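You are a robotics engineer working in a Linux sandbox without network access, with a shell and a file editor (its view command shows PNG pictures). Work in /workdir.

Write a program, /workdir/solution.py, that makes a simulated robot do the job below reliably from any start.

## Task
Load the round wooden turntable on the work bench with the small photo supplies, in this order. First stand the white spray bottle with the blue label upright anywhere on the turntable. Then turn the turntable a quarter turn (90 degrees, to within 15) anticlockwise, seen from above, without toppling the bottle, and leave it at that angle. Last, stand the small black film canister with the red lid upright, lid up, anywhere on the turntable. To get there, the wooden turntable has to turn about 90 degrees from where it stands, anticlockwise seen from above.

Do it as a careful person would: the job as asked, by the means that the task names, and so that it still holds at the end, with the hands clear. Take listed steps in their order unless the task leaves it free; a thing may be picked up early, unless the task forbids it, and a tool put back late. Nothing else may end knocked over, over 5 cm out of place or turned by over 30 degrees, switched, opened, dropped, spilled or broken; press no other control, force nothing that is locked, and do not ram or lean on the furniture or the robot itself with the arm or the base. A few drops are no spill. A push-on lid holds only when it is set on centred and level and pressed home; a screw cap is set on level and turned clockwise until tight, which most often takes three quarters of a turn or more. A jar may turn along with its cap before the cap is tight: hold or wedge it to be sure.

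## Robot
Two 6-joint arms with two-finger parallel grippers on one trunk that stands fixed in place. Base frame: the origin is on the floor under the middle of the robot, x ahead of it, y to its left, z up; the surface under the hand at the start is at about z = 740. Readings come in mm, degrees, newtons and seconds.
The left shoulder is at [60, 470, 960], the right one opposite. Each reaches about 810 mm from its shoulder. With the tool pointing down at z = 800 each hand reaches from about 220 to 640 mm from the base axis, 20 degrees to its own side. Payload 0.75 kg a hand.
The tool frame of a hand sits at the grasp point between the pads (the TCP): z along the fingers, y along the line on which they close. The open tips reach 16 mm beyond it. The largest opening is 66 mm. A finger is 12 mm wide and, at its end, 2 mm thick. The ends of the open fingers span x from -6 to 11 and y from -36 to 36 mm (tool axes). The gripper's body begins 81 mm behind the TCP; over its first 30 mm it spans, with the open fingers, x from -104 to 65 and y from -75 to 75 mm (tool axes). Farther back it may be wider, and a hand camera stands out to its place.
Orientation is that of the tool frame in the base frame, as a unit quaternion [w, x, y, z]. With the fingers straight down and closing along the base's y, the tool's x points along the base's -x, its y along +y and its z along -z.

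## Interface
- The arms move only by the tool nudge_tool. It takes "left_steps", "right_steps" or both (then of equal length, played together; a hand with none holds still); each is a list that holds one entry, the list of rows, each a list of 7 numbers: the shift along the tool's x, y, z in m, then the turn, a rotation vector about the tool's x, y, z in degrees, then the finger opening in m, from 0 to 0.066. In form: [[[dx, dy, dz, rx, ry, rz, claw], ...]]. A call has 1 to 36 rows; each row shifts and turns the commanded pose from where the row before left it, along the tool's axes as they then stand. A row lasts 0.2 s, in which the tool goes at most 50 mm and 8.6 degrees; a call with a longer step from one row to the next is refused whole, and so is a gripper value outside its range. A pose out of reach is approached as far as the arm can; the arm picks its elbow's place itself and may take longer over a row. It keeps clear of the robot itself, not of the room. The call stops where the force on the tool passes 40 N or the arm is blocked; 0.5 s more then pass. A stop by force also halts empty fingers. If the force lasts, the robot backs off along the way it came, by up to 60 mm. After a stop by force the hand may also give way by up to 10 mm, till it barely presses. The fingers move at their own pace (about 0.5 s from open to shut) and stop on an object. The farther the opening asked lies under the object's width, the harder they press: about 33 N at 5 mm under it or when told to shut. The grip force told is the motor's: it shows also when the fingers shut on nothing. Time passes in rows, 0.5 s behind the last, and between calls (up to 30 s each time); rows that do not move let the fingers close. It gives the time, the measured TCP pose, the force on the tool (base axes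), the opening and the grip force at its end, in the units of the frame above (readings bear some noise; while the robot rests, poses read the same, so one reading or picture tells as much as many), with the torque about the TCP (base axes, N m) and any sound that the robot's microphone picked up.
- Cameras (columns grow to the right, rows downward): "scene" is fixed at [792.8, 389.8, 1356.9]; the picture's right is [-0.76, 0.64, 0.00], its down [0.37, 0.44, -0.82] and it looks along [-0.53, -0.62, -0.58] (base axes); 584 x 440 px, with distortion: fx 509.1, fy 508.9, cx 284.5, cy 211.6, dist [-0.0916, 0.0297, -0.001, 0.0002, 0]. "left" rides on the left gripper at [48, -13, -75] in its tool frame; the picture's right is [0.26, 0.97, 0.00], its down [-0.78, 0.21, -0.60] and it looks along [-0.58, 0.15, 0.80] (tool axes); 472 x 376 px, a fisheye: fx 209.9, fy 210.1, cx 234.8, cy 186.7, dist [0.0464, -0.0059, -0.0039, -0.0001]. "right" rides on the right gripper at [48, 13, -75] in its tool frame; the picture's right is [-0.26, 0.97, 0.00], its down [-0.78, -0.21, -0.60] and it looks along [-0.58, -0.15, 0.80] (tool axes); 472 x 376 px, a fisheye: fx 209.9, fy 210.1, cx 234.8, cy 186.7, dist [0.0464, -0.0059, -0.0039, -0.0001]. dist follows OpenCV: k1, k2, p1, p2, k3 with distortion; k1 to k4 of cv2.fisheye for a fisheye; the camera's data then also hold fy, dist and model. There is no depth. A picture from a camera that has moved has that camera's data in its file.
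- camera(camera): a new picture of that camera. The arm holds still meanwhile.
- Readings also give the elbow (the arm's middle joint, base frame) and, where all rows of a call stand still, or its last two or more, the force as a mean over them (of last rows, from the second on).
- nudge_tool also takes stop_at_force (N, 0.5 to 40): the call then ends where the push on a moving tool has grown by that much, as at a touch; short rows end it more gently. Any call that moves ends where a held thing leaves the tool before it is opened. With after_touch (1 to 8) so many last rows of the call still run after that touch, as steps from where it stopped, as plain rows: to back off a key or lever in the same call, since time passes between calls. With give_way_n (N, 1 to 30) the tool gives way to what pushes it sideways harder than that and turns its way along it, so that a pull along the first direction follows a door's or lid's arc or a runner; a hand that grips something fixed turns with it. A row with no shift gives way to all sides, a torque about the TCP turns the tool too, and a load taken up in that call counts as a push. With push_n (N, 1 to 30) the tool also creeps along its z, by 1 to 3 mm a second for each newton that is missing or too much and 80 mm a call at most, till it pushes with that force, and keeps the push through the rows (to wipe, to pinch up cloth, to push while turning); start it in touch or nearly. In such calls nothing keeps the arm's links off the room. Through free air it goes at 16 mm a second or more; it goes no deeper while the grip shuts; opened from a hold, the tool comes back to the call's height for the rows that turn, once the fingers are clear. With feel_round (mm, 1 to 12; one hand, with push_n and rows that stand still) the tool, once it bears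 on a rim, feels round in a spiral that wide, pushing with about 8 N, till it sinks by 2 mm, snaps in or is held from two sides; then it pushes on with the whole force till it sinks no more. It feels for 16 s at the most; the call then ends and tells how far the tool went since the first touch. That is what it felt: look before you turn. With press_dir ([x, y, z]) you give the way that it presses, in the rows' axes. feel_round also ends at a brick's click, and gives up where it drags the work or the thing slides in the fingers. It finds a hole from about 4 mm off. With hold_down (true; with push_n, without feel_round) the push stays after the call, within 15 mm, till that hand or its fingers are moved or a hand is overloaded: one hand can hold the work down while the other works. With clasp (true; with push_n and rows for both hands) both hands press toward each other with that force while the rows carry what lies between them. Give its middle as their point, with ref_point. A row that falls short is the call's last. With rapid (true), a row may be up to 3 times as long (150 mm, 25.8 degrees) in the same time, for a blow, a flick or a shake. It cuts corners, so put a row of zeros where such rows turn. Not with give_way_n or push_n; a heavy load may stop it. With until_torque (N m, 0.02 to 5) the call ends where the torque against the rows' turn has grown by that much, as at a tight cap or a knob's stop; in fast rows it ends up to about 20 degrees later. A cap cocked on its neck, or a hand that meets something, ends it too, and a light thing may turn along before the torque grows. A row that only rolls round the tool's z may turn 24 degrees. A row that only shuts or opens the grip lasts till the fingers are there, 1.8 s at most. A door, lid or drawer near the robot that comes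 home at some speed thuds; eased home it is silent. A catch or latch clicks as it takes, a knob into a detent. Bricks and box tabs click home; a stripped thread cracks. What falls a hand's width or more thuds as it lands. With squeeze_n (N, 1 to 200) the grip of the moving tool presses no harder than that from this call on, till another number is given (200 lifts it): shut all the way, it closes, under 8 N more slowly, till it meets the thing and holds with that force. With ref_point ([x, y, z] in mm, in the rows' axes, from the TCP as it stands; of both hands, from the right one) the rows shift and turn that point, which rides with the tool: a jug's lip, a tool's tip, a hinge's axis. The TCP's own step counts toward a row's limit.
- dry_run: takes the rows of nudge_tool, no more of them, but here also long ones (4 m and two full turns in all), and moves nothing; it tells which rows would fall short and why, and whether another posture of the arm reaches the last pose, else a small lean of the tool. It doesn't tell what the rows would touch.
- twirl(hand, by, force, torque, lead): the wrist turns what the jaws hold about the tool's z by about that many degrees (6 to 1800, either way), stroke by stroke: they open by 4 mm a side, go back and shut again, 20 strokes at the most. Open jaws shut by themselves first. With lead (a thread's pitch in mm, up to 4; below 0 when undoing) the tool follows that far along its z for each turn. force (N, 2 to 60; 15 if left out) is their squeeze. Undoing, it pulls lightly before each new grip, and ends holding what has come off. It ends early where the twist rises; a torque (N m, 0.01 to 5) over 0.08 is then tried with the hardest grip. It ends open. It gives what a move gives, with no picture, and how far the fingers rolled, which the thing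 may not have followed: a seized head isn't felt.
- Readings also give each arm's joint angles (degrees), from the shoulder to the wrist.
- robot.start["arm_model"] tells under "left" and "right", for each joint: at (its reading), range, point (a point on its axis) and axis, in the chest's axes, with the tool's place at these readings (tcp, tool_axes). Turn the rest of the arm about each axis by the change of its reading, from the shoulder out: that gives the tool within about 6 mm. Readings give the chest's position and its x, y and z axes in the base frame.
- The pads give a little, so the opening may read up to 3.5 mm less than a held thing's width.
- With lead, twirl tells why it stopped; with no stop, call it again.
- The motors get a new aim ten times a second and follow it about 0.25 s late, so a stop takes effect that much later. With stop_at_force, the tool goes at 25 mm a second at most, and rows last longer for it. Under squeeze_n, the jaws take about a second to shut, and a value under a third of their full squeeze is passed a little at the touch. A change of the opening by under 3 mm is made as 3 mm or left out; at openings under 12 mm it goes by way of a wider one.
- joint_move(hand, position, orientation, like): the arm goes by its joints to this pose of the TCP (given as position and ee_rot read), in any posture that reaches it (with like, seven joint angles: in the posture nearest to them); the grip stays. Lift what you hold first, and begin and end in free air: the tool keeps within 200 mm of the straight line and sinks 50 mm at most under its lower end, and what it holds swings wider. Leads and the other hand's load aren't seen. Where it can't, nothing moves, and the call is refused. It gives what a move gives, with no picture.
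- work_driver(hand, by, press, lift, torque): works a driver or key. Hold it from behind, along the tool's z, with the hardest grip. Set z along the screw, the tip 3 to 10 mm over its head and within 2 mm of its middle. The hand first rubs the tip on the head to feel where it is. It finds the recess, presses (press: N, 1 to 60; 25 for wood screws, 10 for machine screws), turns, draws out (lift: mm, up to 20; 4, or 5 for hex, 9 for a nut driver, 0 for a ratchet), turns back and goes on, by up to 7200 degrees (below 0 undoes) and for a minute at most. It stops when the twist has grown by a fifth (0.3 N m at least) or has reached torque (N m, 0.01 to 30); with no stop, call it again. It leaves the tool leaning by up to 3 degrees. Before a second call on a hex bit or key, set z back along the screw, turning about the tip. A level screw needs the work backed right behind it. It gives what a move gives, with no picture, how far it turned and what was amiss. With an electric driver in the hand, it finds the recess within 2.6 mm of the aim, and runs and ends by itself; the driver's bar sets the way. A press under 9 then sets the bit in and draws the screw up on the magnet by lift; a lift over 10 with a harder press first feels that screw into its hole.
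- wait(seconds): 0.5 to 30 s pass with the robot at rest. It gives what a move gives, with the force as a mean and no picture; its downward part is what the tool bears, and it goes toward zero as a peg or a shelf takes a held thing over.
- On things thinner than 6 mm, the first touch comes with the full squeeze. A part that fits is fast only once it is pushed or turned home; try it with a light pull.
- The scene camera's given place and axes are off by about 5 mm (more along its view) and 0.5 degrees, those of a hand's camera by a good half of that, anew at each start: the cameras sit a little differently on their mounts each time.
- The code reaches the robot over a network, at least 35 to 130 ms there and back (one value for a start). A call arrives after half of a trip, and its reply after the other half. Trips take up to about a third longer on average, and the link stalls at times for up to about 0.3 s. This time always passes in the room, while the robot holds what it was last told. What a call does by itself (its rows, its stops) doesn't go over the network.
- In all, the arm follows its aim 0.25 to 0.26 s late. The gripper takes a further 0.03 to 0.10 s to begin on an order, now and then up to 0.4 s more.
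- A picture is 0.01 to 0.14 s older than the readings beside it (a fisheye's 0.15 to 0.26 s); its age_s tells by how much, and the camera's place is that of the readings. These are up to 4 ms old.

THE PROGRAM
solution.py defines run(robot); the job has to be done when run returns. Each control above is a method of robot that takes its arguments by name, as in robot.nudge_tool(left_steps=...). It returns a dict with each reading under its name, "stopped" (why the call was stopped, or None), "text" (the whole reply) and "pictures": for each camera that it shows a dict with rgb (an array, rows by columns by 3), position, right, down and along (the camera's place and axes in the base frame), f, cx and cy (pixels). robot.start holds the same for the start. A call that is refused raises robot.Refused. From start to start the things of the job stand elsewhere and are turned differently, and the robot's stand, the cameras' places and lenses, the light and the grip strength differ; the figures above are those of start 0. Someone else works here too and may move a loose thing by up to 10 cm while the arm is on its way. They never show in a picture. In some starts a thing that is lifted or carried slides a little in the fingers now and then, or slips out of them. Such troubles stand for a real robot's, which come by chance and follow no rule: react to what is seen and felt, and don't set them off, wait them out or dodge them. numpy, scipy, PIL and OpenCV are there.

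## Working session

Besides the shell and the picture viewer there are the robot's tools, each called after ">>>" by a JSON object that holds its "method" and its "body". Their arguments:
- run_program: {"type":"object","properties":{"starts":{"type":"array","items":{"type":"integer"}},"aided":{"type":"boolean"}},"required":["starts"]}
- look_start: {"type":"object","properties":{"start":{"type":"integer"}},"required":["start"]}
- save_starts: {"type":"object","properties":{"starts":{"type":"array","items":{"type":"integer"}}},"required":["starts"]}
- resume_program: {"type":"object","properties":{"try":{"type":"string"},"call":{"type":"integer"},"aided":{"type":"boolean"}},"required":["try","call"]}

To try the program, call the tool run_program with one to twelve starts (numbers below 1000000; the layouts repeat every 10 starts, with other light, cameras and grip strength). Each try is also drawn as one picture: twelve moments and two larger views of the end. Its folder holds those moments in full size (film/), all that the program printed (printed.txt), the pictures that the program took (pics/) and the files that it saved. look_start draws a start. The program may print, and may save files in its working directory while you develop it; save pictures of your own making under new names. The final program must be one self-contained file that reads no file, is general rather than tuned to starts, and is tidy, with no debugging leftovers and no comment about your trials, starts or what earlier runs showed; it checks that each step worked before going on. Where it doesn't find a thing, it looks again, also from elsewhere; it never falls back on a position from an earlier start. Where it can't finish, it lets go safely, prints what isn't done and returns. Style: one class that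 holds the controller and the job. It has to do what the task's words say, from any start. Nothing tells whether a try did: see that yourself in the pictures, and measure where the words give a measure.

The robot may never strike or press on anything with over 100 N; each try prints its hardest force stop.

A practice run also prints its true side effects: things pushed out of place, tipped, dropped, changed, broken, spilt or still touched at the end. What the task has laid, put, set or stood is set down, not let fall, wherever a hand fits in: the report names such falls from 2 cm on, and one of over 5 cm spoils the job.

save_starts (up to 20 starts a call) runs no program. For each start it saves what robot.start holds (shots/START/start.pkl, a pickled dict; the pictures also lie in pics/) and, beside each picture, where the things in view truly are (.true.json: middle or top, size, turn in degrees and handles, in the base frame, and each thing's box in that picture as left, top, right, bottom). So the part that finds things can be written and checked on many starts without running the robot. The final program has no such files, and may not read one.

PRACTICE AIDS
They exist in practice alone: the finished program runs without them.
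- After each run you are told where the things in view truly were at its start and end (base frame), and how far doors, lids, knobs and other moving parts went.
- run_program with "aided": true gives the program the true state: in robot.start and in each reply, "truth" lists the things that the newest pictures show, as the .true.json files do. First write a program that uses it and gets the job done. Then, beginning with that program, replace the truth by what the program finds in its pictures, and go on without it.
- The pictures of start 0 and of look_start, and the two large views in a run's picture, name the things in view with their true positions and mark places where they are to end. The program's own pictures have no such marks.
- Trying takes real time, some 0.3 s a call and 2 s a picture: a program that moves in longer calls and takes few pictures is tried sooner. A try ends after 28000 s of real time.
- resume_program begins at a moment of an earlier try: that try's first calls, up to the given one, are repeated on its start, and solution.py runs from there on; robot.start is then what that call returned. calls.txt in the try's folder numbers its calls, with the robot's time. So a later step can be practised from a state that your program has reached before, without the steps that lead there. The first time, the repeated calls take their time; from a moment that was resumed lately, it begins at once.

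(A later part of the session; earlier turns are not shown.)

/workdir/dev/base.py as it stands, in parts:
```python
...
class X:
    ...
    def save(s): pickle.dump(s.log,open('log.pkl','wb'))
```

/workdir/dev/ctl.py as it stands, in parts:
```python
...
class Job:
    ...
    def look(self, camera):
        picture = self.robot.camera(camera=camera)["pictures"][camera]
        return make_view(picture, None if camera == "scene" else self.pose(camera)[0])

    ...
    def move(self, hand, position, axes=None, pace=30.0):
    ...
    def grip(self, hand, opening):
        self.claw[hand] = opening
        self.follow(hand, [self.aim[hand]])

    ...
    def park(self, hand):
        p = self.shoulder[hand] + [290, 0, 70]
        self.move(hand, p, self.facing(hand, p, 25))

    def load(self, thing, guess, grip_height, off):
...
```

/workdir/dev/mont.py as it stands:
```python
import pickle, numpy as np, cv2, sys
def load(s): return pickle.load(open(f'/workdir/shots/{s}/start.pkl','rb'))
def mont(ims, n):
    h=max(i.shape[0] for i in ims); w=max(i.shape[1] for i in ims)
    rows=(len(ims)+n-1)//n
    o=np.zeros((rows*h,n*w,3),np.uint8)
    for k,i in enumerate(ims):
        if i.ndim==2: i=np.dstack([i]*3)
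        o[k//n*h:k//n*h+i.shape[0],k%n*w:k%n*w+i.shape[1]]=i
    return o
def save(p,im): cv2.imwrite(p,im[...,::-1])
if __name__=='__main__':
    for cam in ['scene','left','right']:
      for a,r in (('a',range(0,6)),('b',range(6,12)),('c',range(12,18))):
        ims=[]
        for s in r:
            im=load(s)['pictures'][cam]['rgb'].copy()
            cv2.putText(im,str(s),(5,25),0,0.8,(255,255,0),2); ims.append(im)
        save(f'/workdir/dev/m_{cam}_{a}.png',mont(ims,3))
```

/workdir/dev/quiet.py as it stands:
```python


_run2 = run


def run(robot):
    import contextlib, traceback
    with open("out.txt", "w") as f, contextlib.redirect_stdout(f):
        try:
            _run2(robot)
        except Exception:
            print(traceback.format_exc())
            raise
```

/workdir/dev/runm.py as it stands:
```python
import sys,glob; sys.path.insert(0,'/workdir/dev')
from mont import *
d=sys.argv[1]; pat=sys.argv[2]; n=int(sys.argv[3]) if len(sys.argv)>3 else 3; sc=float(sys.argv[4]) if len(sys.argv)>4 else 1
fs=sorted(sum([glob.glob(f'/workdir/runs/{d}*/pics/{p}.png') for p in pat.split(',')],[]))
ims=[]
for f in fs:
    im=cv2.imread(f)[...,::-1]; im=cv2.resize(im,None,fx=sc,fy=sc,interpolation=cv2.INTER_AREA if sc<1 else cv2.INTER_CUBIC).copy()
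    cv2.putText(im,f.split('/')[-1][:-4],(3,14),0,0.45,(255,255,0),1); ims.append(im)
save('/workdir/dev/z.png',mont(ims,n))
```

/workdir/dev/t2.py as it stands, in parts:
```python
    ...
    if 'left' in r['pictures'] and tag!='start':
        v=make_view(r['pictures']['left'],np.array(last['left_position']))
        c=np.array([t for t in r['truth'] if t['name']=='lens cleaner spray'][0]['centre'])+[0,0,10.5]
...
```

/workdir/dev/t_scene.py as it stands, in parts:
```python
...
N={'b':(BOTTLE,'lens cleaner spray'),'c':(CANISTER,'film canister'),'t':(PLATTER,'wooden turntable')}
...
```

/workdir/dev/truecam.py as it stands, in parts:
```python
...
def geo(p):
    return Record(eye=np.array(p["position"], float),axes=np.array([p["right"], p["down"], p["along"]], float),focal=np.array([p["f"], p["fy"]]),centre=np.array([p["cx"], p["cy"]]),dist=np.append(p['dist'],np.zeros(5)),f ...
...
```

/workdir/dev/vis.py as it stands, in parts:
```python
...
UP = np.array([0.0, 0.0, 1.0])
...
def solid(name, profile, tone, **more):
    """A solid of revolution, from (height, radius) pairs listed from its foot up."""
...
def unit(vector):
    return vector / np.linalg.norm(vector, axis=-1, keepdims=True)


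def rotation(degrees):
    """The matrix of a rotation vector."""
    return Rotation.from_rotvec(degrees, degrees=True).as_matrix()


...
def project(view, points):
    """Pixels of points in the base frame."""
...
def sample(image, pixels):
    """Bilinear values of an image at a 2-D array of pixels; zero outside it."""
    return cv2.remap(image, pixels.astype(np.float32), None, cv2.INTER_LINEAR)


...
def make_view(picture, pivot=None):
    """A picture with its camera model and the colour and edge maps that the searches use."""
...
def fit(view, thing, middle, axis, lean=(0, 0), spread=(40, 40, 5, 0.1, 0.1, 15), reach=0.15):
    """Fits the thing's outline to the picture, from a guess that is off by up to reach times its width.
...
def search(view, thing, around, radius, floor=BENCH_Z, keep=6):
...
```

>>> {"method": "run_program", "body": {"starts": [0,3,4], "aided": true}}

```text
start 0: the program ran to its end; ended at 103 s after 91 calls; force stops 0; side effects: none; picture: runs/007_start0/film.png
truly, at the start (base frame, mm): lens cleaner spray middle [661.0, -131.0, 801.0], turned -32.0 degrees; turntable platter top [477.0, -265.0, 773.0], turned -135.0 degrees; wooden turntable middle [477.0, -265.0, 763.0], turned to -0.0 degrees (shut 0.0, open 360.0); film canister middle [261.0, -489.0, 765.0], turned -135.0 degrees; film canister lid middle [261.0, -489.0, 791.0], turned -135.0 degrees; wide-angle lens front cap middle [318.0, -646.0, 841.0], turned -115.0 degrees; wide-angle lens focus ring middle [318.0, -646.0, 804.0], turned to 0.0 degrees (shut 0.0, open 120.0); lens cleaner pump head middle [661.0, -131.0, 875.0], slid to -0.0 (shut 0.0, open 5.0); wide-angle lens middle [318.0, -646.0, 792.0], turned -115.0 degrees; clear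 uv filter middle [488.0, -566.0, 743.0], turned -125.0 degrees; rear lens cap middle [318.0, -646.0, 747.0], turned -115.0 degrees; reportage lens front cap middle [334.0, -758.0, 829.0], turned -127.0 degrees; ultra-wide lens front cap middle [219.0, -742.0, 799.0], turned -160.0 degrees; reportage lens focus ring middle [334.0, -758.0, 799.0], turned to 0.0 degrees (shut 0.0, open 120.0); grey filter case lid middle [643.0, -558.0, 756.0], turned to -0.0 degrees (shut 0.0, open 125.0); ultra-wide lens focus ring middle [219.0, -742.0, 787.0], turned to 0.0 degrees (shut 0.0, open 120.0)
truly, at the end (base frame, mm): lens cleaner spray middle [459.0, -256.0, 834.0], turned 58.0 degrees; turntable platter top [477.0, -265.0, 773.0], turned -45.0 degrees; wooden turntable middle [477.0, -265.0, 763.0], turned to 90.0 degrees (shut 0.0, open 360.0); film canister middle [415.0, -288.0, 798.0], turned -98.0 degrees; wide-angle lens front cap middle [318.0, -646.0, 841.0], turned -115.0 degrees; lens cleaner pump head middle [459.0, -256.0, 908.0], slid to -0.0 (shut 0.0, open 5.0); film canister lid middle [415.0, -288.0, 824.0], turned -98.0 degrees; wide-angle lens focus ring middle [318.0, -646.0, 804.0], turned to 0.0 degrees (shut 0.0, open 120.0); wide-angle lens middle [318.0, -646.0, 792.0], turned -115.0 degrees; clear uv filter middle [488.0, -566.0, 743.0], turned -125.0 degrees; rear lens cap middle [318.0, -646.0, 747.0], turned -115.0 degrees; reportage lens front cap middle [334.0, -758.0, 829.0], turned -127.0 degrees; reportage lens focus ring middle [334.0, -758.0, 799.0], turned to 0.0 degrees (shut 0.0, open 120.0); reportage lens middle [334.0, -758.0, 786.0], turned -127.0 degrees; ultra-wide lens front cap middle [219.0, -742.0, 799.0], turned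 -160.0 degrees; ultra-wide lens focus ring middle [219.0, -742.0, 787.0], turned to 0.0 degrees (shut 0.0, open 120.0)
truly, parts that move: wooden turntable turns from 0 (shut) to 360 (open) degrees: -0 at the start, -1.3 to 93.4 on the way, 90 at the end; wide-angle lens focus ring turns from 0 (shut) to 120 (open) degrees: 0 at the start, 0 to 0 on the way, 0 at the end; lens cleaner pump head slides from 0 (shut) to 5 (open) mm: -0 at the start, -0 to 5 on the way, -0 at the end; reportage lens focus ring turns from 0 (shut) to 120 (open) degrees: 0 at the start, 0 to 0 on the way, 0 at the end; grey filter case lid turns from 0 (shut) to 125 (open) degrees: -0 at the start, -0 to -0 on the way, -0 at the end; ultra-wide lens focus ring turns from 0 (shut) to 120 (open) degrees: 0 at the start, 0 to 0 on the way, 0 at the end; left cupboard door turns from 0 (shut) to 125 (open) degrees: 0 at the start, 0 to 0 on the way, 0 at the end; ultra-wide lens aperture ring turns from 0 (shut) to 51 (open) degrees: 0 at the start, 0 to 0 on the way, 0 at the end

start 3: the program ran to its end; ended at 110 s after 88 calls; force stops 1, the hardest at 40 N; side effects: none; picture: runs/007_start3/film.png
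truly, at the start (base frame, mm): lens cleaner spray middle [346.0, 307.0, 801.0], turned 81.0 degrees; turntable platter top [548.0, -18.0, 773.0], turned -45.0 degrees; wooden turntable middle [548.0, -18.0, 763.0], turned to -0.0 degrees (shut 0.0, open 360.0); film canister middle [684.0, -147.0, 765.0], turned -45.0 degrees; lens cleaner pump head middle [346.0, 307.0, 875.0], slid to -0.0 (shut 0.0, open 5.0); dust brush middle [212.0, 283.0, 756.0], turned -45.0 degrees; film canister lid middle [684.0, -147.0, 791.0], turned -45.0 degrees; lens cloth middle [542.0, 327.0, 743.0], its own corners [[417.0, 314.0, 744.0], [555.0, 202.0, 743.0], [668.0, 340.0, 745.0], [529.0, 454.0, 743.0]], 100% lying open
truly, at the end (base frame, mm): lens cleaner spray middle [522.0, -7.0, 834.0], turned 153.0 degrees; turntable platter top [548.0, -18.0, 773.0], turned 42.0 degrees; wooden turntable middle [548.0, -18.0, 763.0], turned to 86.6 degrees (shut 0.0, open 360.0); film canister middle [482.0, -65.0, 798.0], turned -23.0 degrees; drying dish middle [375.0, 474.0, 761.0], turned -45.0 degrees; silica gel jar lid middle [502.0, 615.0, 840.0], turned -30.0 degrees; silica gel jar middle [502.0, 615.0, 792.0], turned -30.0 degrees; dust brush middle [212.0, 283.0, 756.0], turned -45.0 degrees; lens cloth middle [542.0, 327.0, 743.0], its own corners [[417.0, 314.0, 744.0], [555.0, 202.0, 743.0], [668.0, 340.0, 745.0], [529.0, 454.0, 743.0]], 100% lying open
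truly, parts that move: wooden turntable turns from 0 (shut) to 360 (open) degrees: -0 at the start, -2.5 to 88.1 on the way, 86.6 at the end; lens cleaner pump head slides from 0 (shut) to 5 (open) mm: -0 at the start, -0 to -0 on the way, -0 at the end; grey filter case lid turns from 0 (shut) to 125 (open) degrees: -0 at the start, -0 to -0 on the way, -0 at the end; wide-angle lens focus ring turns from 0 (shut) to 120 (open) degrees: 0 at the start, 0 to 0 on the way, 0 at the end

start 4: the program ran to its end; ended at 115 s after 94 calls; force stops 0; side effects: none; picture: runs/007_start4/film.png
truly, at the start (base frame, mm): lens cleaner spray middle [628.0, 420.0, 801.0], turned 126.0 degrees; turntable platter top [525.0, 50.0, 773.0], turned -90.0 degrees; wooden turntable middle [525.0, 50.0, 763.0], turned to -0.0 degrees (shut 0.0, open 360.0); film canister middle [590.0, -200.0, 765.0], turned -90.0 degrees; film canister lid middle [590.0, -200.0, 791.0], turned -90.0 degrees; dust brush middle [500.0, 500.0, 756.0], turned -90.0 degrees
truly, at the end (base frame, mm): lens cleaner spray middle [516.0, 55.0, 834.0], turned 167.0 degrees; turntable platter top [525.0, 50.0, 773.0], turned -13.0 degrees; wooden turntable middle [525.0, 50.0, 763.0], turned to 76.7 degrees (shut 0.0, open 360.0); film canister middle [467.0, -11.0, 798.0], turned -66.0 degrees; dust brush middle [500.0, 500.0, 756.0], turned -90.0 degrees; ultra-wide lens front cap middle [680.0, -470.0, 799.0], turned -115.0 degrees; wide-angle lens front cap middle [682.0, -332.0, 841.0], turned -70.0 degrees; ultra-wide lens focus ring middle [680.0, -470.0, 787.0], turned to 0.0 degrees (shut 0.0, open 120.0); ultra-wide lens middle [680.0, -470.0, 771.0],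 turned -115.0 degrees; wide-angle lens focus ring middle [682.0, -332.0, 804.0], turned to 0.0 degrees (shut 0.0, open 120.0); ultra-wide lens aperture ring middle [680.0, -470.0, 760.0], turned to 0.0 degrees (shut 0.0, open 51.0); wide-angle lens middle [682.0, -332.0, 792.0], turned -70.0 degrees; rear lens cap middle [680.0, -470.0, 747.0], turned -115.0 degrees
truly, parts that move: wooden turntable turns from 0 (shut) to 360 (open) degrees: -0 at the start, -2 to 82.7 on the way, 76.7 at the end; lens cleaner pump head slides from 0 (shut) to 5 (open) mm: -0 at the start, -0 to -0 on the way, -0 at the end; wide-angle lens focus ring turns from 0 (shut) to 120 (open) degrees: 0 at the start, 0 to 0 on the way, 0 at the end; ultra-wide lens focus ring turns from 0 (shut) to 120 (open) degrees: 0 at the start, 0 to 0 on the way, 0 at the end; ultra-wide lens aperture ring turns from 0 (shut) to 51 (open) degrees: 0 at the start, 0 to 0 on the way, 0 at the end; grey filter case lid turns from 0 (shut) to 125 (open) degrees: -0 at the start, -0 to -0 on the way, -0 at the end; reportage lens focus ring turns from 0 (shut) to 120 (open) degrees: 0 at the start, 0 to 0 on the way, 0 at the end; wide-angle lens focus switch slides from 0 (shut) to 5 (open) mm: 0 at the start, 0 to 0 on the way, 0 at the end
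```

```bash
cd /workdir; cut -c1-150 runs/007_start0/out.txt | sed 's/nudge //; s/, / /g'; grep -B3 -A3 STOP runs/007_start3/out.txt
```

```text
  #1 l n=23 t=5.7 [350.8 471.3 1026.8] F[10 -1 4] op 66.1/0 j[2 57 -2]
  #2 cam left B[661 -131 801]/0 T-0.0 C[261 -489 765]/0
  #3 r n=10 t=8.4 [351.2 -468.1 1028.9] F[11 2 6] op 66.1/0 j[0 58 0]
  #4 cam right B[661 -131 801]/0 T-0.0 C[261 -489 765]/0
  #5 r n=16 t=12.9 [581.8 -178.8 920.1] F[-16 -9 0] op 66.1/0 j[0 26 0]
  #6 cam right B[661 -131 801]/0 T-0.0 C[261 -489 765]/0
spray bottle hover 0.74 [ 662.9 -133.9  815.1] [-1.6  0.2]
  #7 r n=4 t=15.0 [614.4 -160.2 873.2] F[-17 -10 2] op 66.1/0 j[0 25 0]
  #8 cam right B[661 -131 801]/0 T-0.0 C[261 -489 765]/0
spray bottle 80 0.67 [ 664.  -136.   813.2] [-1.6  0.1]
  #9 r n=3 t=16.9 [635.9 -151.2 845.9] F[-20 -10 2] op 66.1/0 j[0 25 0]
  #10 cam right B[661 -131 801]/0 T-0.0 C[261 -489 765]/0
spray bottle 45 0.62 [ 663.4 -134.8  813.1] [-1.6 -0.4]
  #11 r n=6 t=19.4 [662.5 -136.7 813.0] F[-24 -12 4] op 66.1/0 j[0 28 0]
  #12 r n=1 t=20.2 [664.5 -135.6 812.6] F[-24 -13 4] op 66.1/0 j[0 28 0]
  #13 cam right B[661 -131 801]/0 T-0.0 C[261 -489 765]/0
  #14 cam scene B[661 -131 801]/0 T-0.0 C[261 -489 765]/0
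  #15 r n=1 t=21.9 [664.4 -135.3 812.5] F[-22 -13 3] op 38.5/33 j[-1 29 1]
  #16 cam right B[662 -133 801]/0 T-0.0 C[261 -489 765]/0
  #17 r n=7 t=23.9 [659.5 -137.7 841.4] F[-1 0 -10] op 38.5/33 j[0 36 0]
  #18 r n=3 t=25.1 [667.1 -133.7 872.9] F[-6 -2 -8] op 38.5/33 j[0 41 0]
  #19 r n=1 t=25.9 [664.4 -135.2 866.8] F[30 18 -4] op 38.5/33 j[0 40 0]
  #20 cam right B[663 -134 855]/2 T-0.0 C[261 -489 765]/0
  #21 r n=13 t=29.1 [485.3 -251.2 886.8] F[14 8 -6] op 38.5/33 j[2 11 -2]
  #22 cam right B[482 -249 876]/2 T-0.0 C[261 -489 765]/0
  #23 r n=8 t=31.4 [487.6 -250.8 872.3] F[4 1 6] op 38.5/33 j[1 5 -1]
  #24 r n=5 t=33.0 [487.0 -249.6 855.2] F[4 2 6] op 38.5/33 j[0 2 0]
  #25 r n=1 t=33.7 [486.6 -249.3 851.8] F[3 1 6] op 38.5/33 j[0 2 0]
  #26 r n=1 t=34.5 [487.1 -249.0 849.5] F[3 2 5] op 38.5/33 j[0 1 0]
  #27 r n=1 t=35.2 [487.2 -249.0 846.0] F[2 2 6] op 38.5/33 j[0 0 0]
  #28 r n=1 t=36.0 [487.3 -249.3 845.7] F[3 2 8] op 38.5/34 j[0 0 0]
  #29 r n=1 t=36.8 [488.6 -249.1 845.4] F[-3 -2 10] op 38.5/33 j[0 -1 0]
  #30 r n=2 t=37.7 [488.5 -248.7 845.3] F[1 2 0] op 38.5/33 j[0 -1 -1]
  #31 r n=1 t=38.7 [487.0 -249.5 843.9] F[0 1 2] op 65.5/0 j[0 0 0]
  #32 cam right B[486 -246 834]/0 T-0.0 C[261 -489 765]/0
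  #33 r n=11 t=41.5 [401.5 -295.6 952.8] F[13 5 -4] op 65.5/0 j[-2 18 2]
  #34 cam right B[486 -246 834]/0 T-0.0 C[261 -489 765]/0
  #35 cam scene B[486 -246 834]/0 T-0.0 C[261 -489 765]/0
  #36 r n=8 t=43.9 [349.2 -469.0 1023.2] F[1 2 -9] op 65.5/0 j[0 57 0]
  #37 cam scene B[486 -246 834]/0 T-0.0 C[261 -489 765]/0
  #38 r n=11 t=46.8 [360.2 -220.3 966.1] F[-9 -9 -2] op 0.0/23 j[0 49 0]
  #39 cam right B[486 -246 834]/0 T-0.0 C[261 -489 765]/0
  #40 r n=8 t=49.0 [366.1 -213.1 819.0] F[3 2 7] op 0.0/24 j[-1 20 1]
  #41 r n=6 t=50.8 [365.1 -214.0 797.1] F[3 3 6] op 0.0/24 j[-1 16 1]
  #42 r n=1 t=51.5 [364.9 -214.2 794.0] F[2 2 7] op 0.0/24 j[-1 15 1]
  #43 r n=1 t=52.3 [365.5 -213.4 793.3] F[-2 2 10] op 0.0/23 j[-1 15 1]
  #44 r n=1 t=53.0 [366.4 -212.4 793.0] F[-7 -1 16] op 0.0/24 j[-1 14 1]
  #45 cam right B[486 -247 834]/0 T-1.3 C[261 -489 765]/0
  #46 cam scene B[486 -247 834]/0 T-1.3 C[261 -489 765]/0
  #47 r n=36 t=61.0 [446.5 -370.8 792.0] F[-11 -4 15] op 0.0/24 j[0 13 0]
  #48 cam right B[458 -258 834]/0 T93.4 C[261 -489 765]/0
  #49 cam scene B[458 -258 834]/0 T93.4 C[261 -489 765]/0
  #50 r n=10 t=63.7 [436.8 -372.1 817.8] F[0 0 -10] op 0.0/24 j[0 22 0]
  #51 r n=5 t=65.3 [439.6 -369.8 953.6] F[0 0 -8] op 0.0/24 j[0 49 1]
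  #52 cam right B[458 -257 834]/0 T90.2 C[261 -489 765]/0
  #53 r n=6 t=67.1 [353.9 -467.4 1030.0] F[12 0 3] op 66.1/0 j[0 58 0]
  #54 cam scene B[458 -257 834]/0 T90.2 C[261 -489 765]/0
  #55 r n=7 t=69.9 [251.7 -506.5 910.6] F[1 1 7] op 66.1/0 j[0 60 0]
  #56 cam right B[458 -257 834]/0 T90.2 C[261 -489 765]/0
film canister hover 0.91 [ 257.5 -488.4  766.2] [-1.1  1.9]
  #57 r n=5 t=72.0 [259.4 -488.0 855.1] F[3 -1 7] op 66.1/0 j[1 45 0]
  #58 cam right B[458 -257 834]/0 T90.2 C[261 -489 765]/0
film canister 80 0.92 [ 259.  -487.5  765.6] [-0.9  1.8]
  #59 r n=3 t=73.8 [262.4 -486.7 819.6] F[3 -2 7] op 66.1/0 j[1 34 0]
  #60 cam right B[458 -257 834]/0 T90.2 C[261 -489 765]/0
film canister 45 0.92 [ 260.  -489.1  763.7] [-0.6  1.7]
  #61 r n=6 t=76.3 [264.6 -486.6 771.6] F[4 0 7] op 66.1/0 j[1 20 0]
  #62 r n=1 t=77.0 [260.1 -488.8 767.8] F[5 2 8] op 66.1/0 j[1 19 0]
  #63 cam right B[458 -257 834]/0 T90.2 C[261 -489 765]/0
  #64 cam scene B[458 -257 834]/0 T90.2 C[261 -489 765]/0
  #65 r n=1 t=78.7 [259.8 -489.3 767.5] F[5 -1 8] op 29.0/33 j[1 19 -1]
  #66 cam right B[458 -257 834]/0 T90.2 C[261 -487 765]/0
  #67 r n=7 t=80.8 [251.4 -488.9 826.5] F[-1 2 -13] op 29.0/34 j[1 38 0]
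  #68 r n=1 t=81.5 [260.9 -490.0 827.1] F[-10 3 3] op 29.0/32 j[1 38 0]
  #69 cam right B[458 -257 834]/0 T90.2 C[262 -490 823]/1
  #70 r n=16 t=85.4 [395.0 -298.3 827.2] F[-11 -6 1] op 29.0/32 j[0 48 0]
  #71 cam right B[458 -257 834]/0 T90.2 C[397 -299 823]/2
  #72 r n=5 t=87.0 [398.0 -295.9 812.9] F[-1 -2 6] op 29.0/32 j[0 46 0]
  #73 r n=1 t=87.8 [400.2 -294.7 812.1] F[0 0 8] op 29.0/32 j[0 45 0]
  #74 r n=1 t=88.5 [401.4 -293.9 811.4] F[-4 -1 12] op 29.0/32 j[0 45 0]
  #75 r n=1 t=89.3 [403.1 -293.2 809.9] F[-2 0 13] op 29.0/32 j[0 44 0]
  #76 r n=1 t=90.1 [404.7 -292.2 808.4] F[0 0 15] op 29.0/32 j[0 43 0]
  #77 r n=1 t=90.8 [405.8 -291.7 807.6] F[0 0 17] op 29.0/32 j[0 43 0]
  #78 r n=1 t=91.6 [406.3 -291.4 806.9] F[0 -1 17] op 29.0/32 j[0 43 0] heard=click
  #79 r n=1 t=92.3 [407.6 -290.5 805.5] F[-1 -2 19] op 29.0/32 j[0 42 0]
  #80 r n=1 t=93.1 [408.4 -290.2 804.5] F[-4 -3 22] op 29.0/32 j[0 42 0]
  #81 r n=1 t=93.9 [409.4 -289.5 803.7] F[-5 -2 23] op 29.0/32 j[0 41 0]
  #82 r n=1 t=94.6 [410.4 -289.0 802.4] F[-8 -4 26] op 29.0/32 j[0 41 0]
  #83 r n=1 t=95.4 [411.7 -288.4 802.3] F[-7 -3 29] op 28.7/31 j[0 40 0]
  #84 r n=2 t=96.4 [411.5 -288.6 802.6] F[-8 -5 20] op 29.0/32 j[0 41 0]
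  #85 r n=1 t=97.3 [411.3 -288.5 802.6] F[-7 -2 20] op 65.8/0 j[0 41 0]
  #86 cam right B[461 -255 835]/3 T90.2 C[415 -289 798]/0
  #87 r n=11 t=100.2 [394.7 -297.8 918.5] F[0 -1 -10] op 65.8/0 j[0 66 0]
  #88 cam right B[459 -256 834]/0 T90.0 C[415 -288 798]/0
  #89 cam scene B[459 -256 834]/0 T90.0 C[415 -288 798]/0
  #90 r n=10 t=102.9 [351.8 -470.6 1027.9] F[12 2 4] op 65.8/0 j[0 58 -1]
  #91 cam scene B[459 -256 834]/0 T90.0 C[415 -288 798]/0
  #61 nudge r n=6 t=84.1 [683.9, -140.8, 792.9] F[-21, -7, 14] op 66.0/0 j[0, 20, 1]
  #62 nudge r n=4 t=85.5 [696.0, -159.8, 784.2] F[8, 4, 17] op 66.0/0 j[2, 17, 0]
  #63 nudge r n=3 t=86.7 [695.8, -161.0, 782.2] F[25, 10, 19] op 65.3/0 j[2, 12, 2]
  #64 nudge r n=3 t=88.1 [694.5, -162.3, 783.1] F[3, 2, 0] op 66.0/0 j[2, 9, 2] STOP stopped in row 3 (right hand): the force on the tool passed its limit at 40 N (the readings are from after the stop); the commanded pose is now the measured one
  #65 cam right B[522, -8, 834]/0 T88.1 C[684, -147, 765]/0
  #66 cam scene B[522, -8, 834]/0 T88.1 C[684, -147, 765]/0
  #67 nudge r n=1 t=89.5 [694.4, -162.8, 783.0] F[4, 2, 1] op 28.1/29 j[2, 9, 2]
```

```bash
cd /workdir; python3 dev/runm.py 007_start0 '*_right' 5 0.7
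```

```text
(no output)
```

View /workdir/dev/z.png

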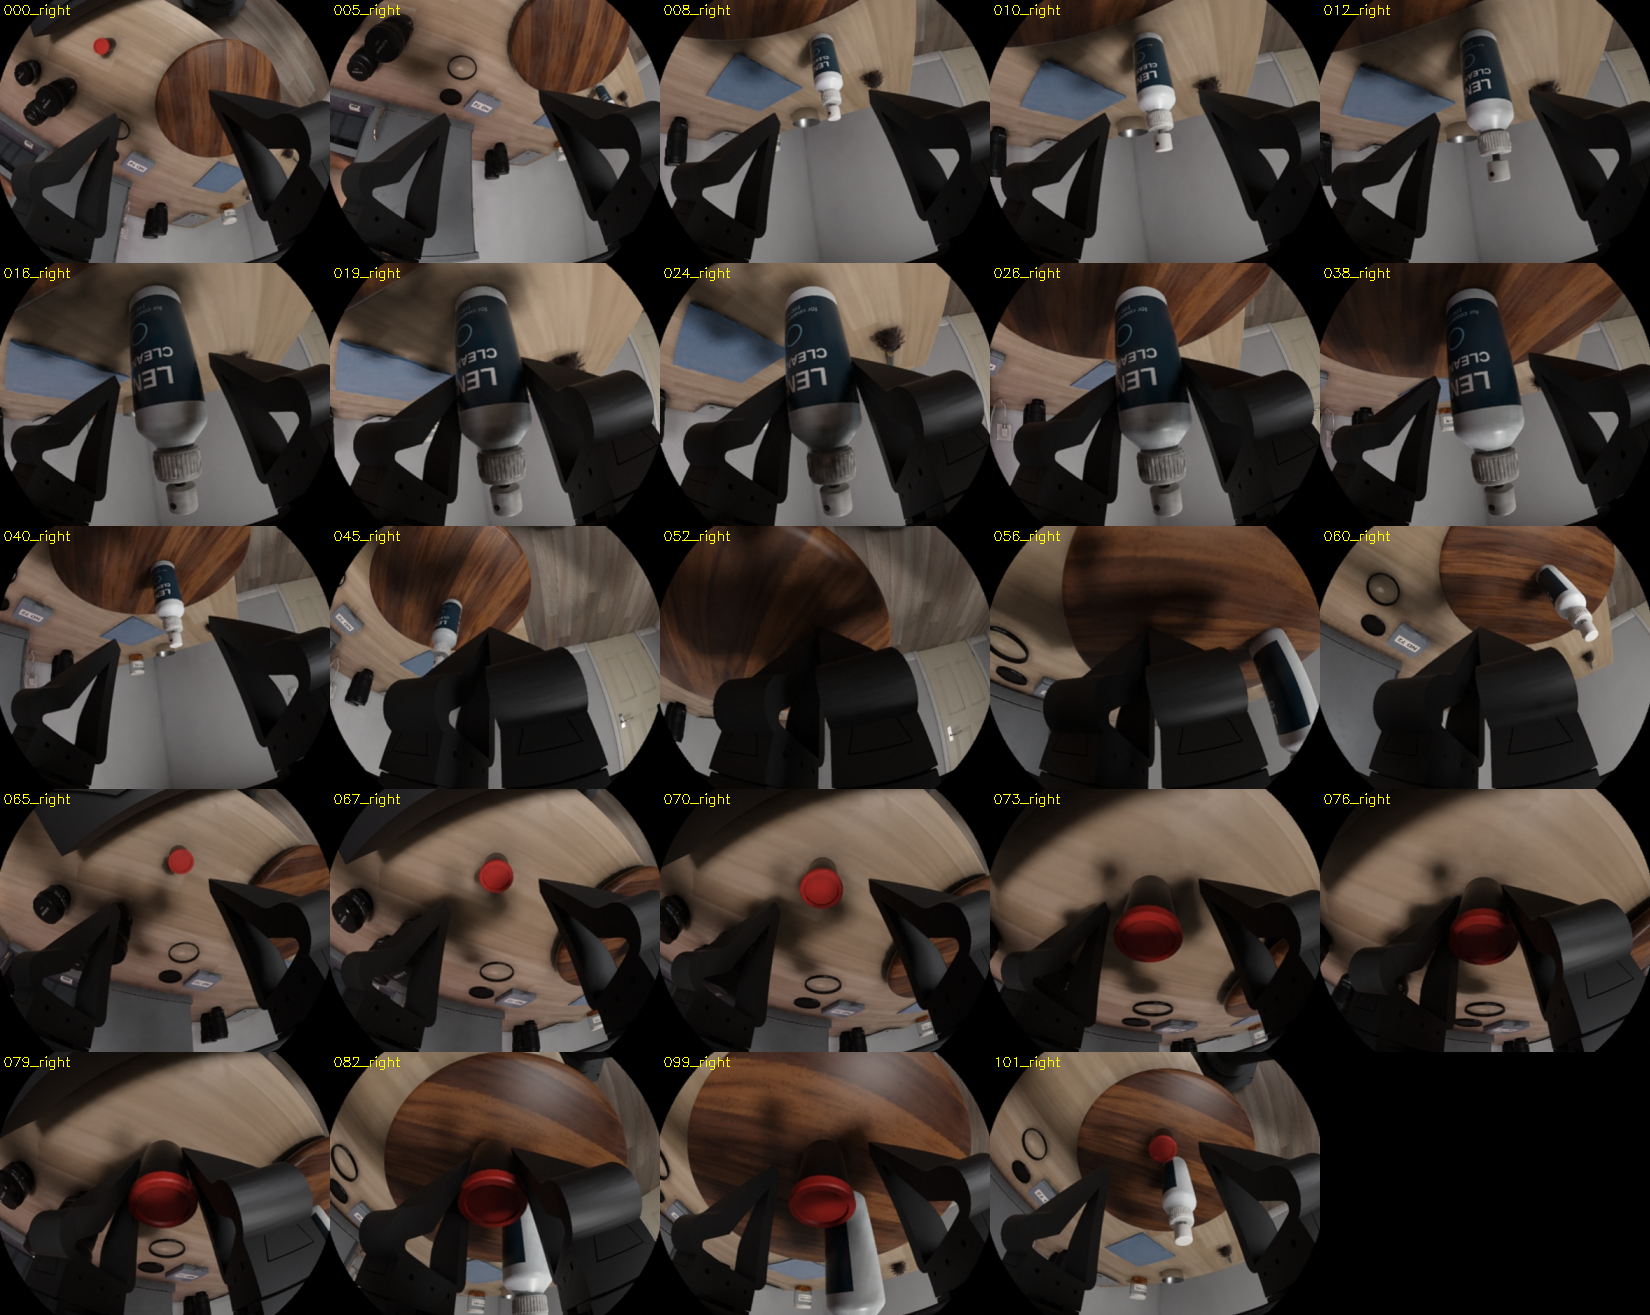

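```bash
cd /workdir; cat dev/vis.py dev/ctl.py > solution.py; cat >> solution.py <<'E'
def run(robot):
    j=Job(robot)
    j.park('right'); j.park('left')
    eye=np.array(robot.start['pictures']['scene']['position'])
    p=np.array([720,300,950.])
    x=unit(p+[-60,0,60]-eye); y=unit(np.cross(x,UP)); z=np.cross(x,y)
    R=np.stack([x,y,z],1)
    for roll,claw in ((0,66),(0,0),(90,0),(90,66),(-90,66),(160,66)):
        j.claw['left']=claw
        if roll in(-90,160): j.move('left',p,R)
        j.move('left',p,R@rotation([0,0,roll])); j.grip('left',claw)
        j.look('scene')
E
cat dev/logwrap.py dev/quiet.py >> solution.py
```

```text
(no output)
```

>>> {"method": "run_program", "body": {"starts": [7], "aided": true}}

```text
start 7: the program ran to its end; ended at 42 s after 22 calls; force stops 0; side effects: none; picture: runs/008_start7/film.png
truly, at the start (base frame, mm): lens cleaner spray middle [414.0, 458.0, 801.0], turned -73.0 degrees; turntable platter top [525.0, 100.0, 773.0], turned -90.0 degrees; wooden turntable middle [525.0, 100.0, 763.0], turned to -0.0 degrees (shut 0.0, open 360.0); film canister middle [530.0, -97.0, 765.0], turned -90.0 degrees; lens cleaner pump head middle [414.0, 458.0, 875.0], slid to -0.0 (shut 0.0, open 5.0); film canister lid middle [530.0, -97.0, 791.0], turned -90.0 degrees; dust brush middle [500.0, 550.0, 756.0], turned -90.0 degrees; wide-angle lens front cap middle [682.0, -282.0, 841.0], turned -70.0 degrees; wide-angle lens focus ring middle [682.0, -282.0, 804.0], turned to 0.0 degrees (shut 0.0, open 120.0); wide-angle lens middle [682.0, -282.0, 792.0], turned -70.0 degrees
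truly, at the end (base frame, mm): lens cleaner spray middle [414.0, 458.0, 801.0], turned -73.0 degrees; turntable platter top [525.0, 100.0, 773.0], turned -90.0 degrees; wooden turntable middle [525.0, 100.0, 763.0], turned to -0.0 degrees (shut 0.0, open 360.0); film canister middle [530.0, -97.0, 765.0], turned -90.0 degrees; lens cloth middle [765.0, 348.0, 743.0], its own corners [[666.0, 427.0, 744.0], [685.0, 250.0, 743.0], [863.0, 268.0, 745.0], [845.0, 447.0, 743.0]], 100% lying open; drying dish middle [750.0, 570.0, 761.0], turned -90.0 degrees; lens cleaner pump head middle [414.0, 458.0, 875.0], slid to -0.0 (shut 0.0, open 5.0); dust brush middle [500.0, 550.0, 756.0], turned -90.0 degrees; silica gel jar lid middle [940.0, 580.0, 840.0], turned -75.0 degrees; telephoto zoom lens front cap middle [1100.0, 250.0, 899.0], turned -90.0 degrees; silica gel jar middle [940.0, 580.0, 792.0], turned -75.0 degrees; telephoto zoom lens zoom ring middle [1100.0, 250.0, 853.0], turned to 0.0 degrees (shut 0.0, open 75.0); telephoto zoom lens middle [1100.0, 250.0, 821.0], turned -90.0 degrees; ultra-wide lens front cap middle [680.0, -420.0, 799.0], turned -115.0 degrees; telephoto zoom lens focus ring middle [1100.0, 250.0, 796.0], turned to 0.0 degrees (shut 0.0, open 120.0); ultra-wide lens focus ring middle [680.0, -420.0, 787.0], turned to 0.0 degrees (shut 0.0, open 120.0)
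truly, parts that move: wooden turntable turns from 0 (shut) to 360 (open) degrees: -0 at the start, -0 to -0 on the way, -0 at the end; lens cleaner pump head slides from 0 (shut) to 5 (open) mm: -0 at the start, -0 to -0 on the way, -0 at the end; wide-angle lens focus ring turns from 0 (shut) to 120 (open) degrees: 0 at the start, 0 to 0 on the way, 0 at the end; ultra-wide lens focus ring turns from 0 (shut) to 120 (open) degrees: 0 at the start, 0 to 0 on the way, 0 at the end; grey filter case lid turns from 0 (shut) to 125 (open) degrees: -0 at the start, -0 to -0 on the way, -0 at the end; telephoto zoom lens zoom ring turns from 0 (shut) to 75 (open) degrees: 0 at the start, 0 to 0 on the way, 0 at the end; telephoto zoom lens focus ring turns from 0 (shut) to 120 (open) degrees: 0 at the start, 0 to 0 on the way, 0 at the end
```

```bash
cd /workdir; cat > dev/t3.py <<'E'
from t_scene import *
import glob
log=pickle.load(open(sorted(glob.glob('/workdir/runs/*_start7/log.pkl'))[0],'rb'))
ims=[]; last={}; k=0
for tag,r,_ in log:
    last.update(r)
    if tag=='camera':
        v=make_view(r['pictures']['scene']); p=np.array(last['left_position']); w,x,y,z=last['left_ee_rot']; R=Rotation.from_quat([x,y,z,w]).as_matrix()
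        ax=1 if k in(0,1,5) else 0; k+=1
        a,b=np.meshgrid(np.arange(-130,130,.5),np.arange(-240,40,.5))
        im=sample(v.rgb,project(v,p+a[...,None]*R[:,ax]+b[...,None]*R[:,2]))
        im=(255*np.clip(im/170.,0,1)**0.55).astype(np.uint8)
        o=im.copy()
        for t in range(-120,130,20): cv2.line(o,((t+130)*2,0),((t+130)*2,600),(0,255,255),1); cv2.putText(im,str(t),((t+130)*2-12,552),0,0.35,(255,255,0),1)
        for t in range(-220,40,20): cv2.line(o,(0,(t+240)*2),(600,(t+240)*2),(0,255,255),1); cv2.putText(im,str(t),(0,(t+240)*2),0,0.35,(255,255,0),1)
        ims.append(cv2.addWeighted(im,0.8,o,0.2,0)); print((v.eye-p)@R)
save('/workdir/dev/z.png',mont(ims,3))
E
python3 dev/t3.py
```

```text
[-579.4429766    -6.89706265  -84.82615983]
[-578.95401821   -7.72401606  -87.46973405]
[-10.65641329 580.32048735 -87.33946884]
[-10.67388018 580.89118325 -89.1529108 ]
[   5.52144686 -580.29128173  -88.32067695]
[544.51403421 204.86036575 -89.48920097]
```

View /workdir/dev/z.png

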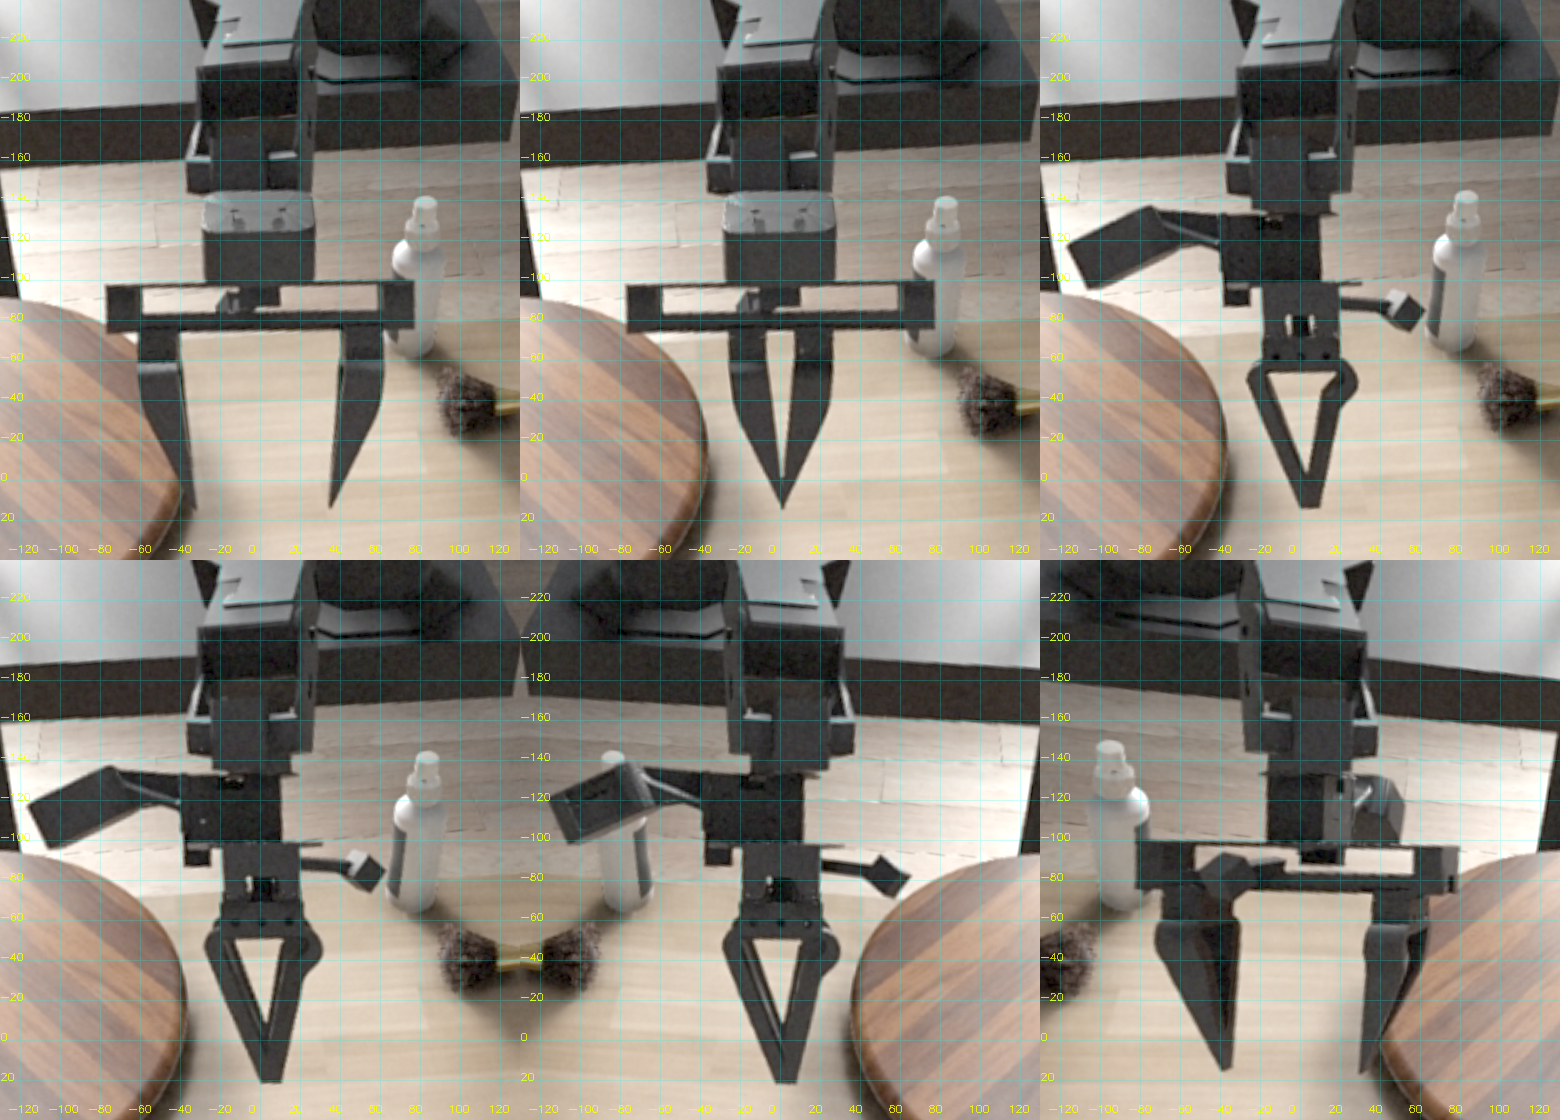

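```bash
cd /workdir; cat > dev/t4.py <<'E'
from t_scene import *
from truecam import geo
from scipy.optimize import least_squares
import glob,vis
for obs in ([(7,(501,165)),(5,(494,131)),(2,(439,110)),(4,(420,271))],[(7,(497,192)),(5,(488,156)),(2,(436,131)),(4,(420,286))]):
    V=[geo(load(s)['pictures']['scene']) for s,_ in obs]
    r=least_squares(lambda p:np.concatenate([project(v,p)-u for v,(_,u) in zip(V,obs)]),[150,550,850.]); print('beam corner',r.x.round(),r.fun.round())
# profile refinement
data={'b':[],'c':[]}
for d in sorted(glob.glob('/workdir/runs/007*/log.pkl')):
    log=pickle.load(open(d,'rb')); last={}
    for tag,r,k in log:
        last.update(r)
        if tag=='camera' and k['camera']!='scene':
            h=k['camera']; p=np.array(last[h+'_position'])
            for key in 'bc':
                thing,n=N[key]
                t=[t for t in r['truth'] if t['name']==n]
                if not t: continue
                c=np.array(t[0]['centre'])+[0,0,10.5 if key=='b' else 1.5]
                if np.linalg.norm(c-p)<100 and last[h+'_opening']>60 and t[0]['tilt']<2:
                    v=make_view(r['pictures'][h],p); f=search(v,thing,c,20,c[2]-thing.height/2,3)[0]
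                    if f.score>0.45: data[key].append((v,f))
def prof(key,q):
    if key=='b': return [(0,q[0]),(2,20),(q[1],20),(q[2],q[3]),(q[2]+.5,q[4]),(q[5],q[4]),(q[5]+.5,3),(q[6]-.5,3),(q[6],q[7]),(q[8],q[7])]
    return [(0,q[0]),(q[1],q[2]),(q[1]+.5,17),(q[3],17)]
for key,q in (('b',[18,92,104,11,12,121,127.5,8.5,143]),('c',[15.5,45,15.5,52])):
    q=np.array(q,float); D=data[key][:12]; print(key,len(data[key]))
    def sc(q):
        th=solid('',prof(key,q),N[key][0].tone)
        return np.mean([fit(v,th,f.middle,f.axis,f.lean,reach=0.02).score for v,f in D])
    best=sc(q); print(best)
    for st in (1.5,0.7):
        for i in range(len(q)):
            for sg in (1,-1):
                while True:
                    t=q.copy(); t[i]+=sg*st; s=sc(t)
                    if s>best+0.001: best,q=s,t
                    else: break
        print(best,q)
E
export OMP_NUM_THREADS=1 OPENBLAS_NUM_THREADS=1; time python3 dev/t4.py; grep -h ' T' runs/007_start4/out.txt | sed 's/.* T\([-0-9.]*\).*/\1/' | uniq | xargs; sed -n '40,58p' runs/007_start4/out.txt | cut -c1-90
```

```text
beam corner [193. 595. 848.] [  2.   4.  -5.   5.   5.   1.   3. -10.]
beam corner [194. 600. 790.] [ 1.  2. -5. -1.  4. -0.  0. -2.]
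b 10
0.6003621849199071
0.6261618378105236 [ 19.5  93.5 104.   11.   13.5 121.  127.5   8.5 143. ]
0.6342584966282854 [ 20.2  93.5 103.3  11.   13.5 121.  127.5   8.5 143. ]
c 12
0.8047813046664415
0.8125443209923172 [14.  45.  15.5 52. ]
0.8213526155763528 [14.7 45.7 15.5 52. ]
-0.0 -2.0 82.7 76.3 76.7
  #37 nudge l n=10 t=47.1 [472.6, 109.1, 951.2] F[16, -14, -2] op 65.7/0 j[-1, 45, 0]
  #38 cam left B[528, 60, 834]/0 T-0.0 C[590, -200, 765]/0
  #39 cam scene B[528, 60, 834]/0 T-0.0 C[590, -200, 765]/0
  #40 nudge l n=16 t=51.1 [352.0, 469.2, 1027.6] F[12, -1, 3] op 65.7/0 j[-1, 57, 1]
  #41 cam scene B[528, 60, 834]/0 T-0.0 C[590, -200, 765]/0
  #42 nudge l n=14 t=54.6 [514.7, 189.7, 958.7] F[-15, 10, -2] op 0.0/26 j[-2, 59, 1]
  #43 cam left B[528, 60, 834]/0 T-0.0 C[590, -200, 765]/0
  #44 nudge l n=8 t=56.8 [516.5, 187.9, 811.7] F[3, -2, 6] op 0.0/26 j[-2, 36, 1]
  #45 nudge l n=4 t=58.2 [516.3, 188.3, 798.2] F[3, -2, 6] op 0.0/25 j[-2, 34, 1]
  #46 nudge l n=1 t=59.0 [515.7, 188.8, 793.5] F[-2, 2, 5] op 0.0/26 j[-2, 34, 1]
  #47 nudge l n=1 t=59.7 [517.1, 188.3, 793.7] F[1, 0, 7] op 0.0/26 j[-2, 33, 1]
  #48 nudge l n=1 t=60.5 [518.3, 188.6, 793.4] F[-2, 1, 10] op 0.0/25 j[-2, 33, 1]
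  #49 nudge l n=1 t=61.3 [519.2, 188.7, 793.4] F[-2, 2, 12] op 0.0/26 j[-2, 32, 1]
  #50 nudge l n=1 t=62.0 [520.8, 189.0, 793.6] F[-1, 2, 13] op 0.0/25 j[-2, 32, 1]
  #51 cam left B[528, 60, 834]/0 T-2.0 C[590, -200, 765]/0
  #52 cam scene B[528, 60, 834]/0 T-2.0 C[590, -200, 765]/0
  #53 nudge l n=36 t=70.0 [400.0, 50.4, 793.9] F[-15, 11, 17] op 0.0/26 j[-1, 32, 1]
  #54 cam left B[515, 54, 834]/0 T82.7 C[590, -200, 765]/0
  #55 cam scene B[515, 54, 834]/0 T82.7 C[590, -200, 765]/0
real	0m30.050s
user	0m29.691s
sys	0m0.244s
```

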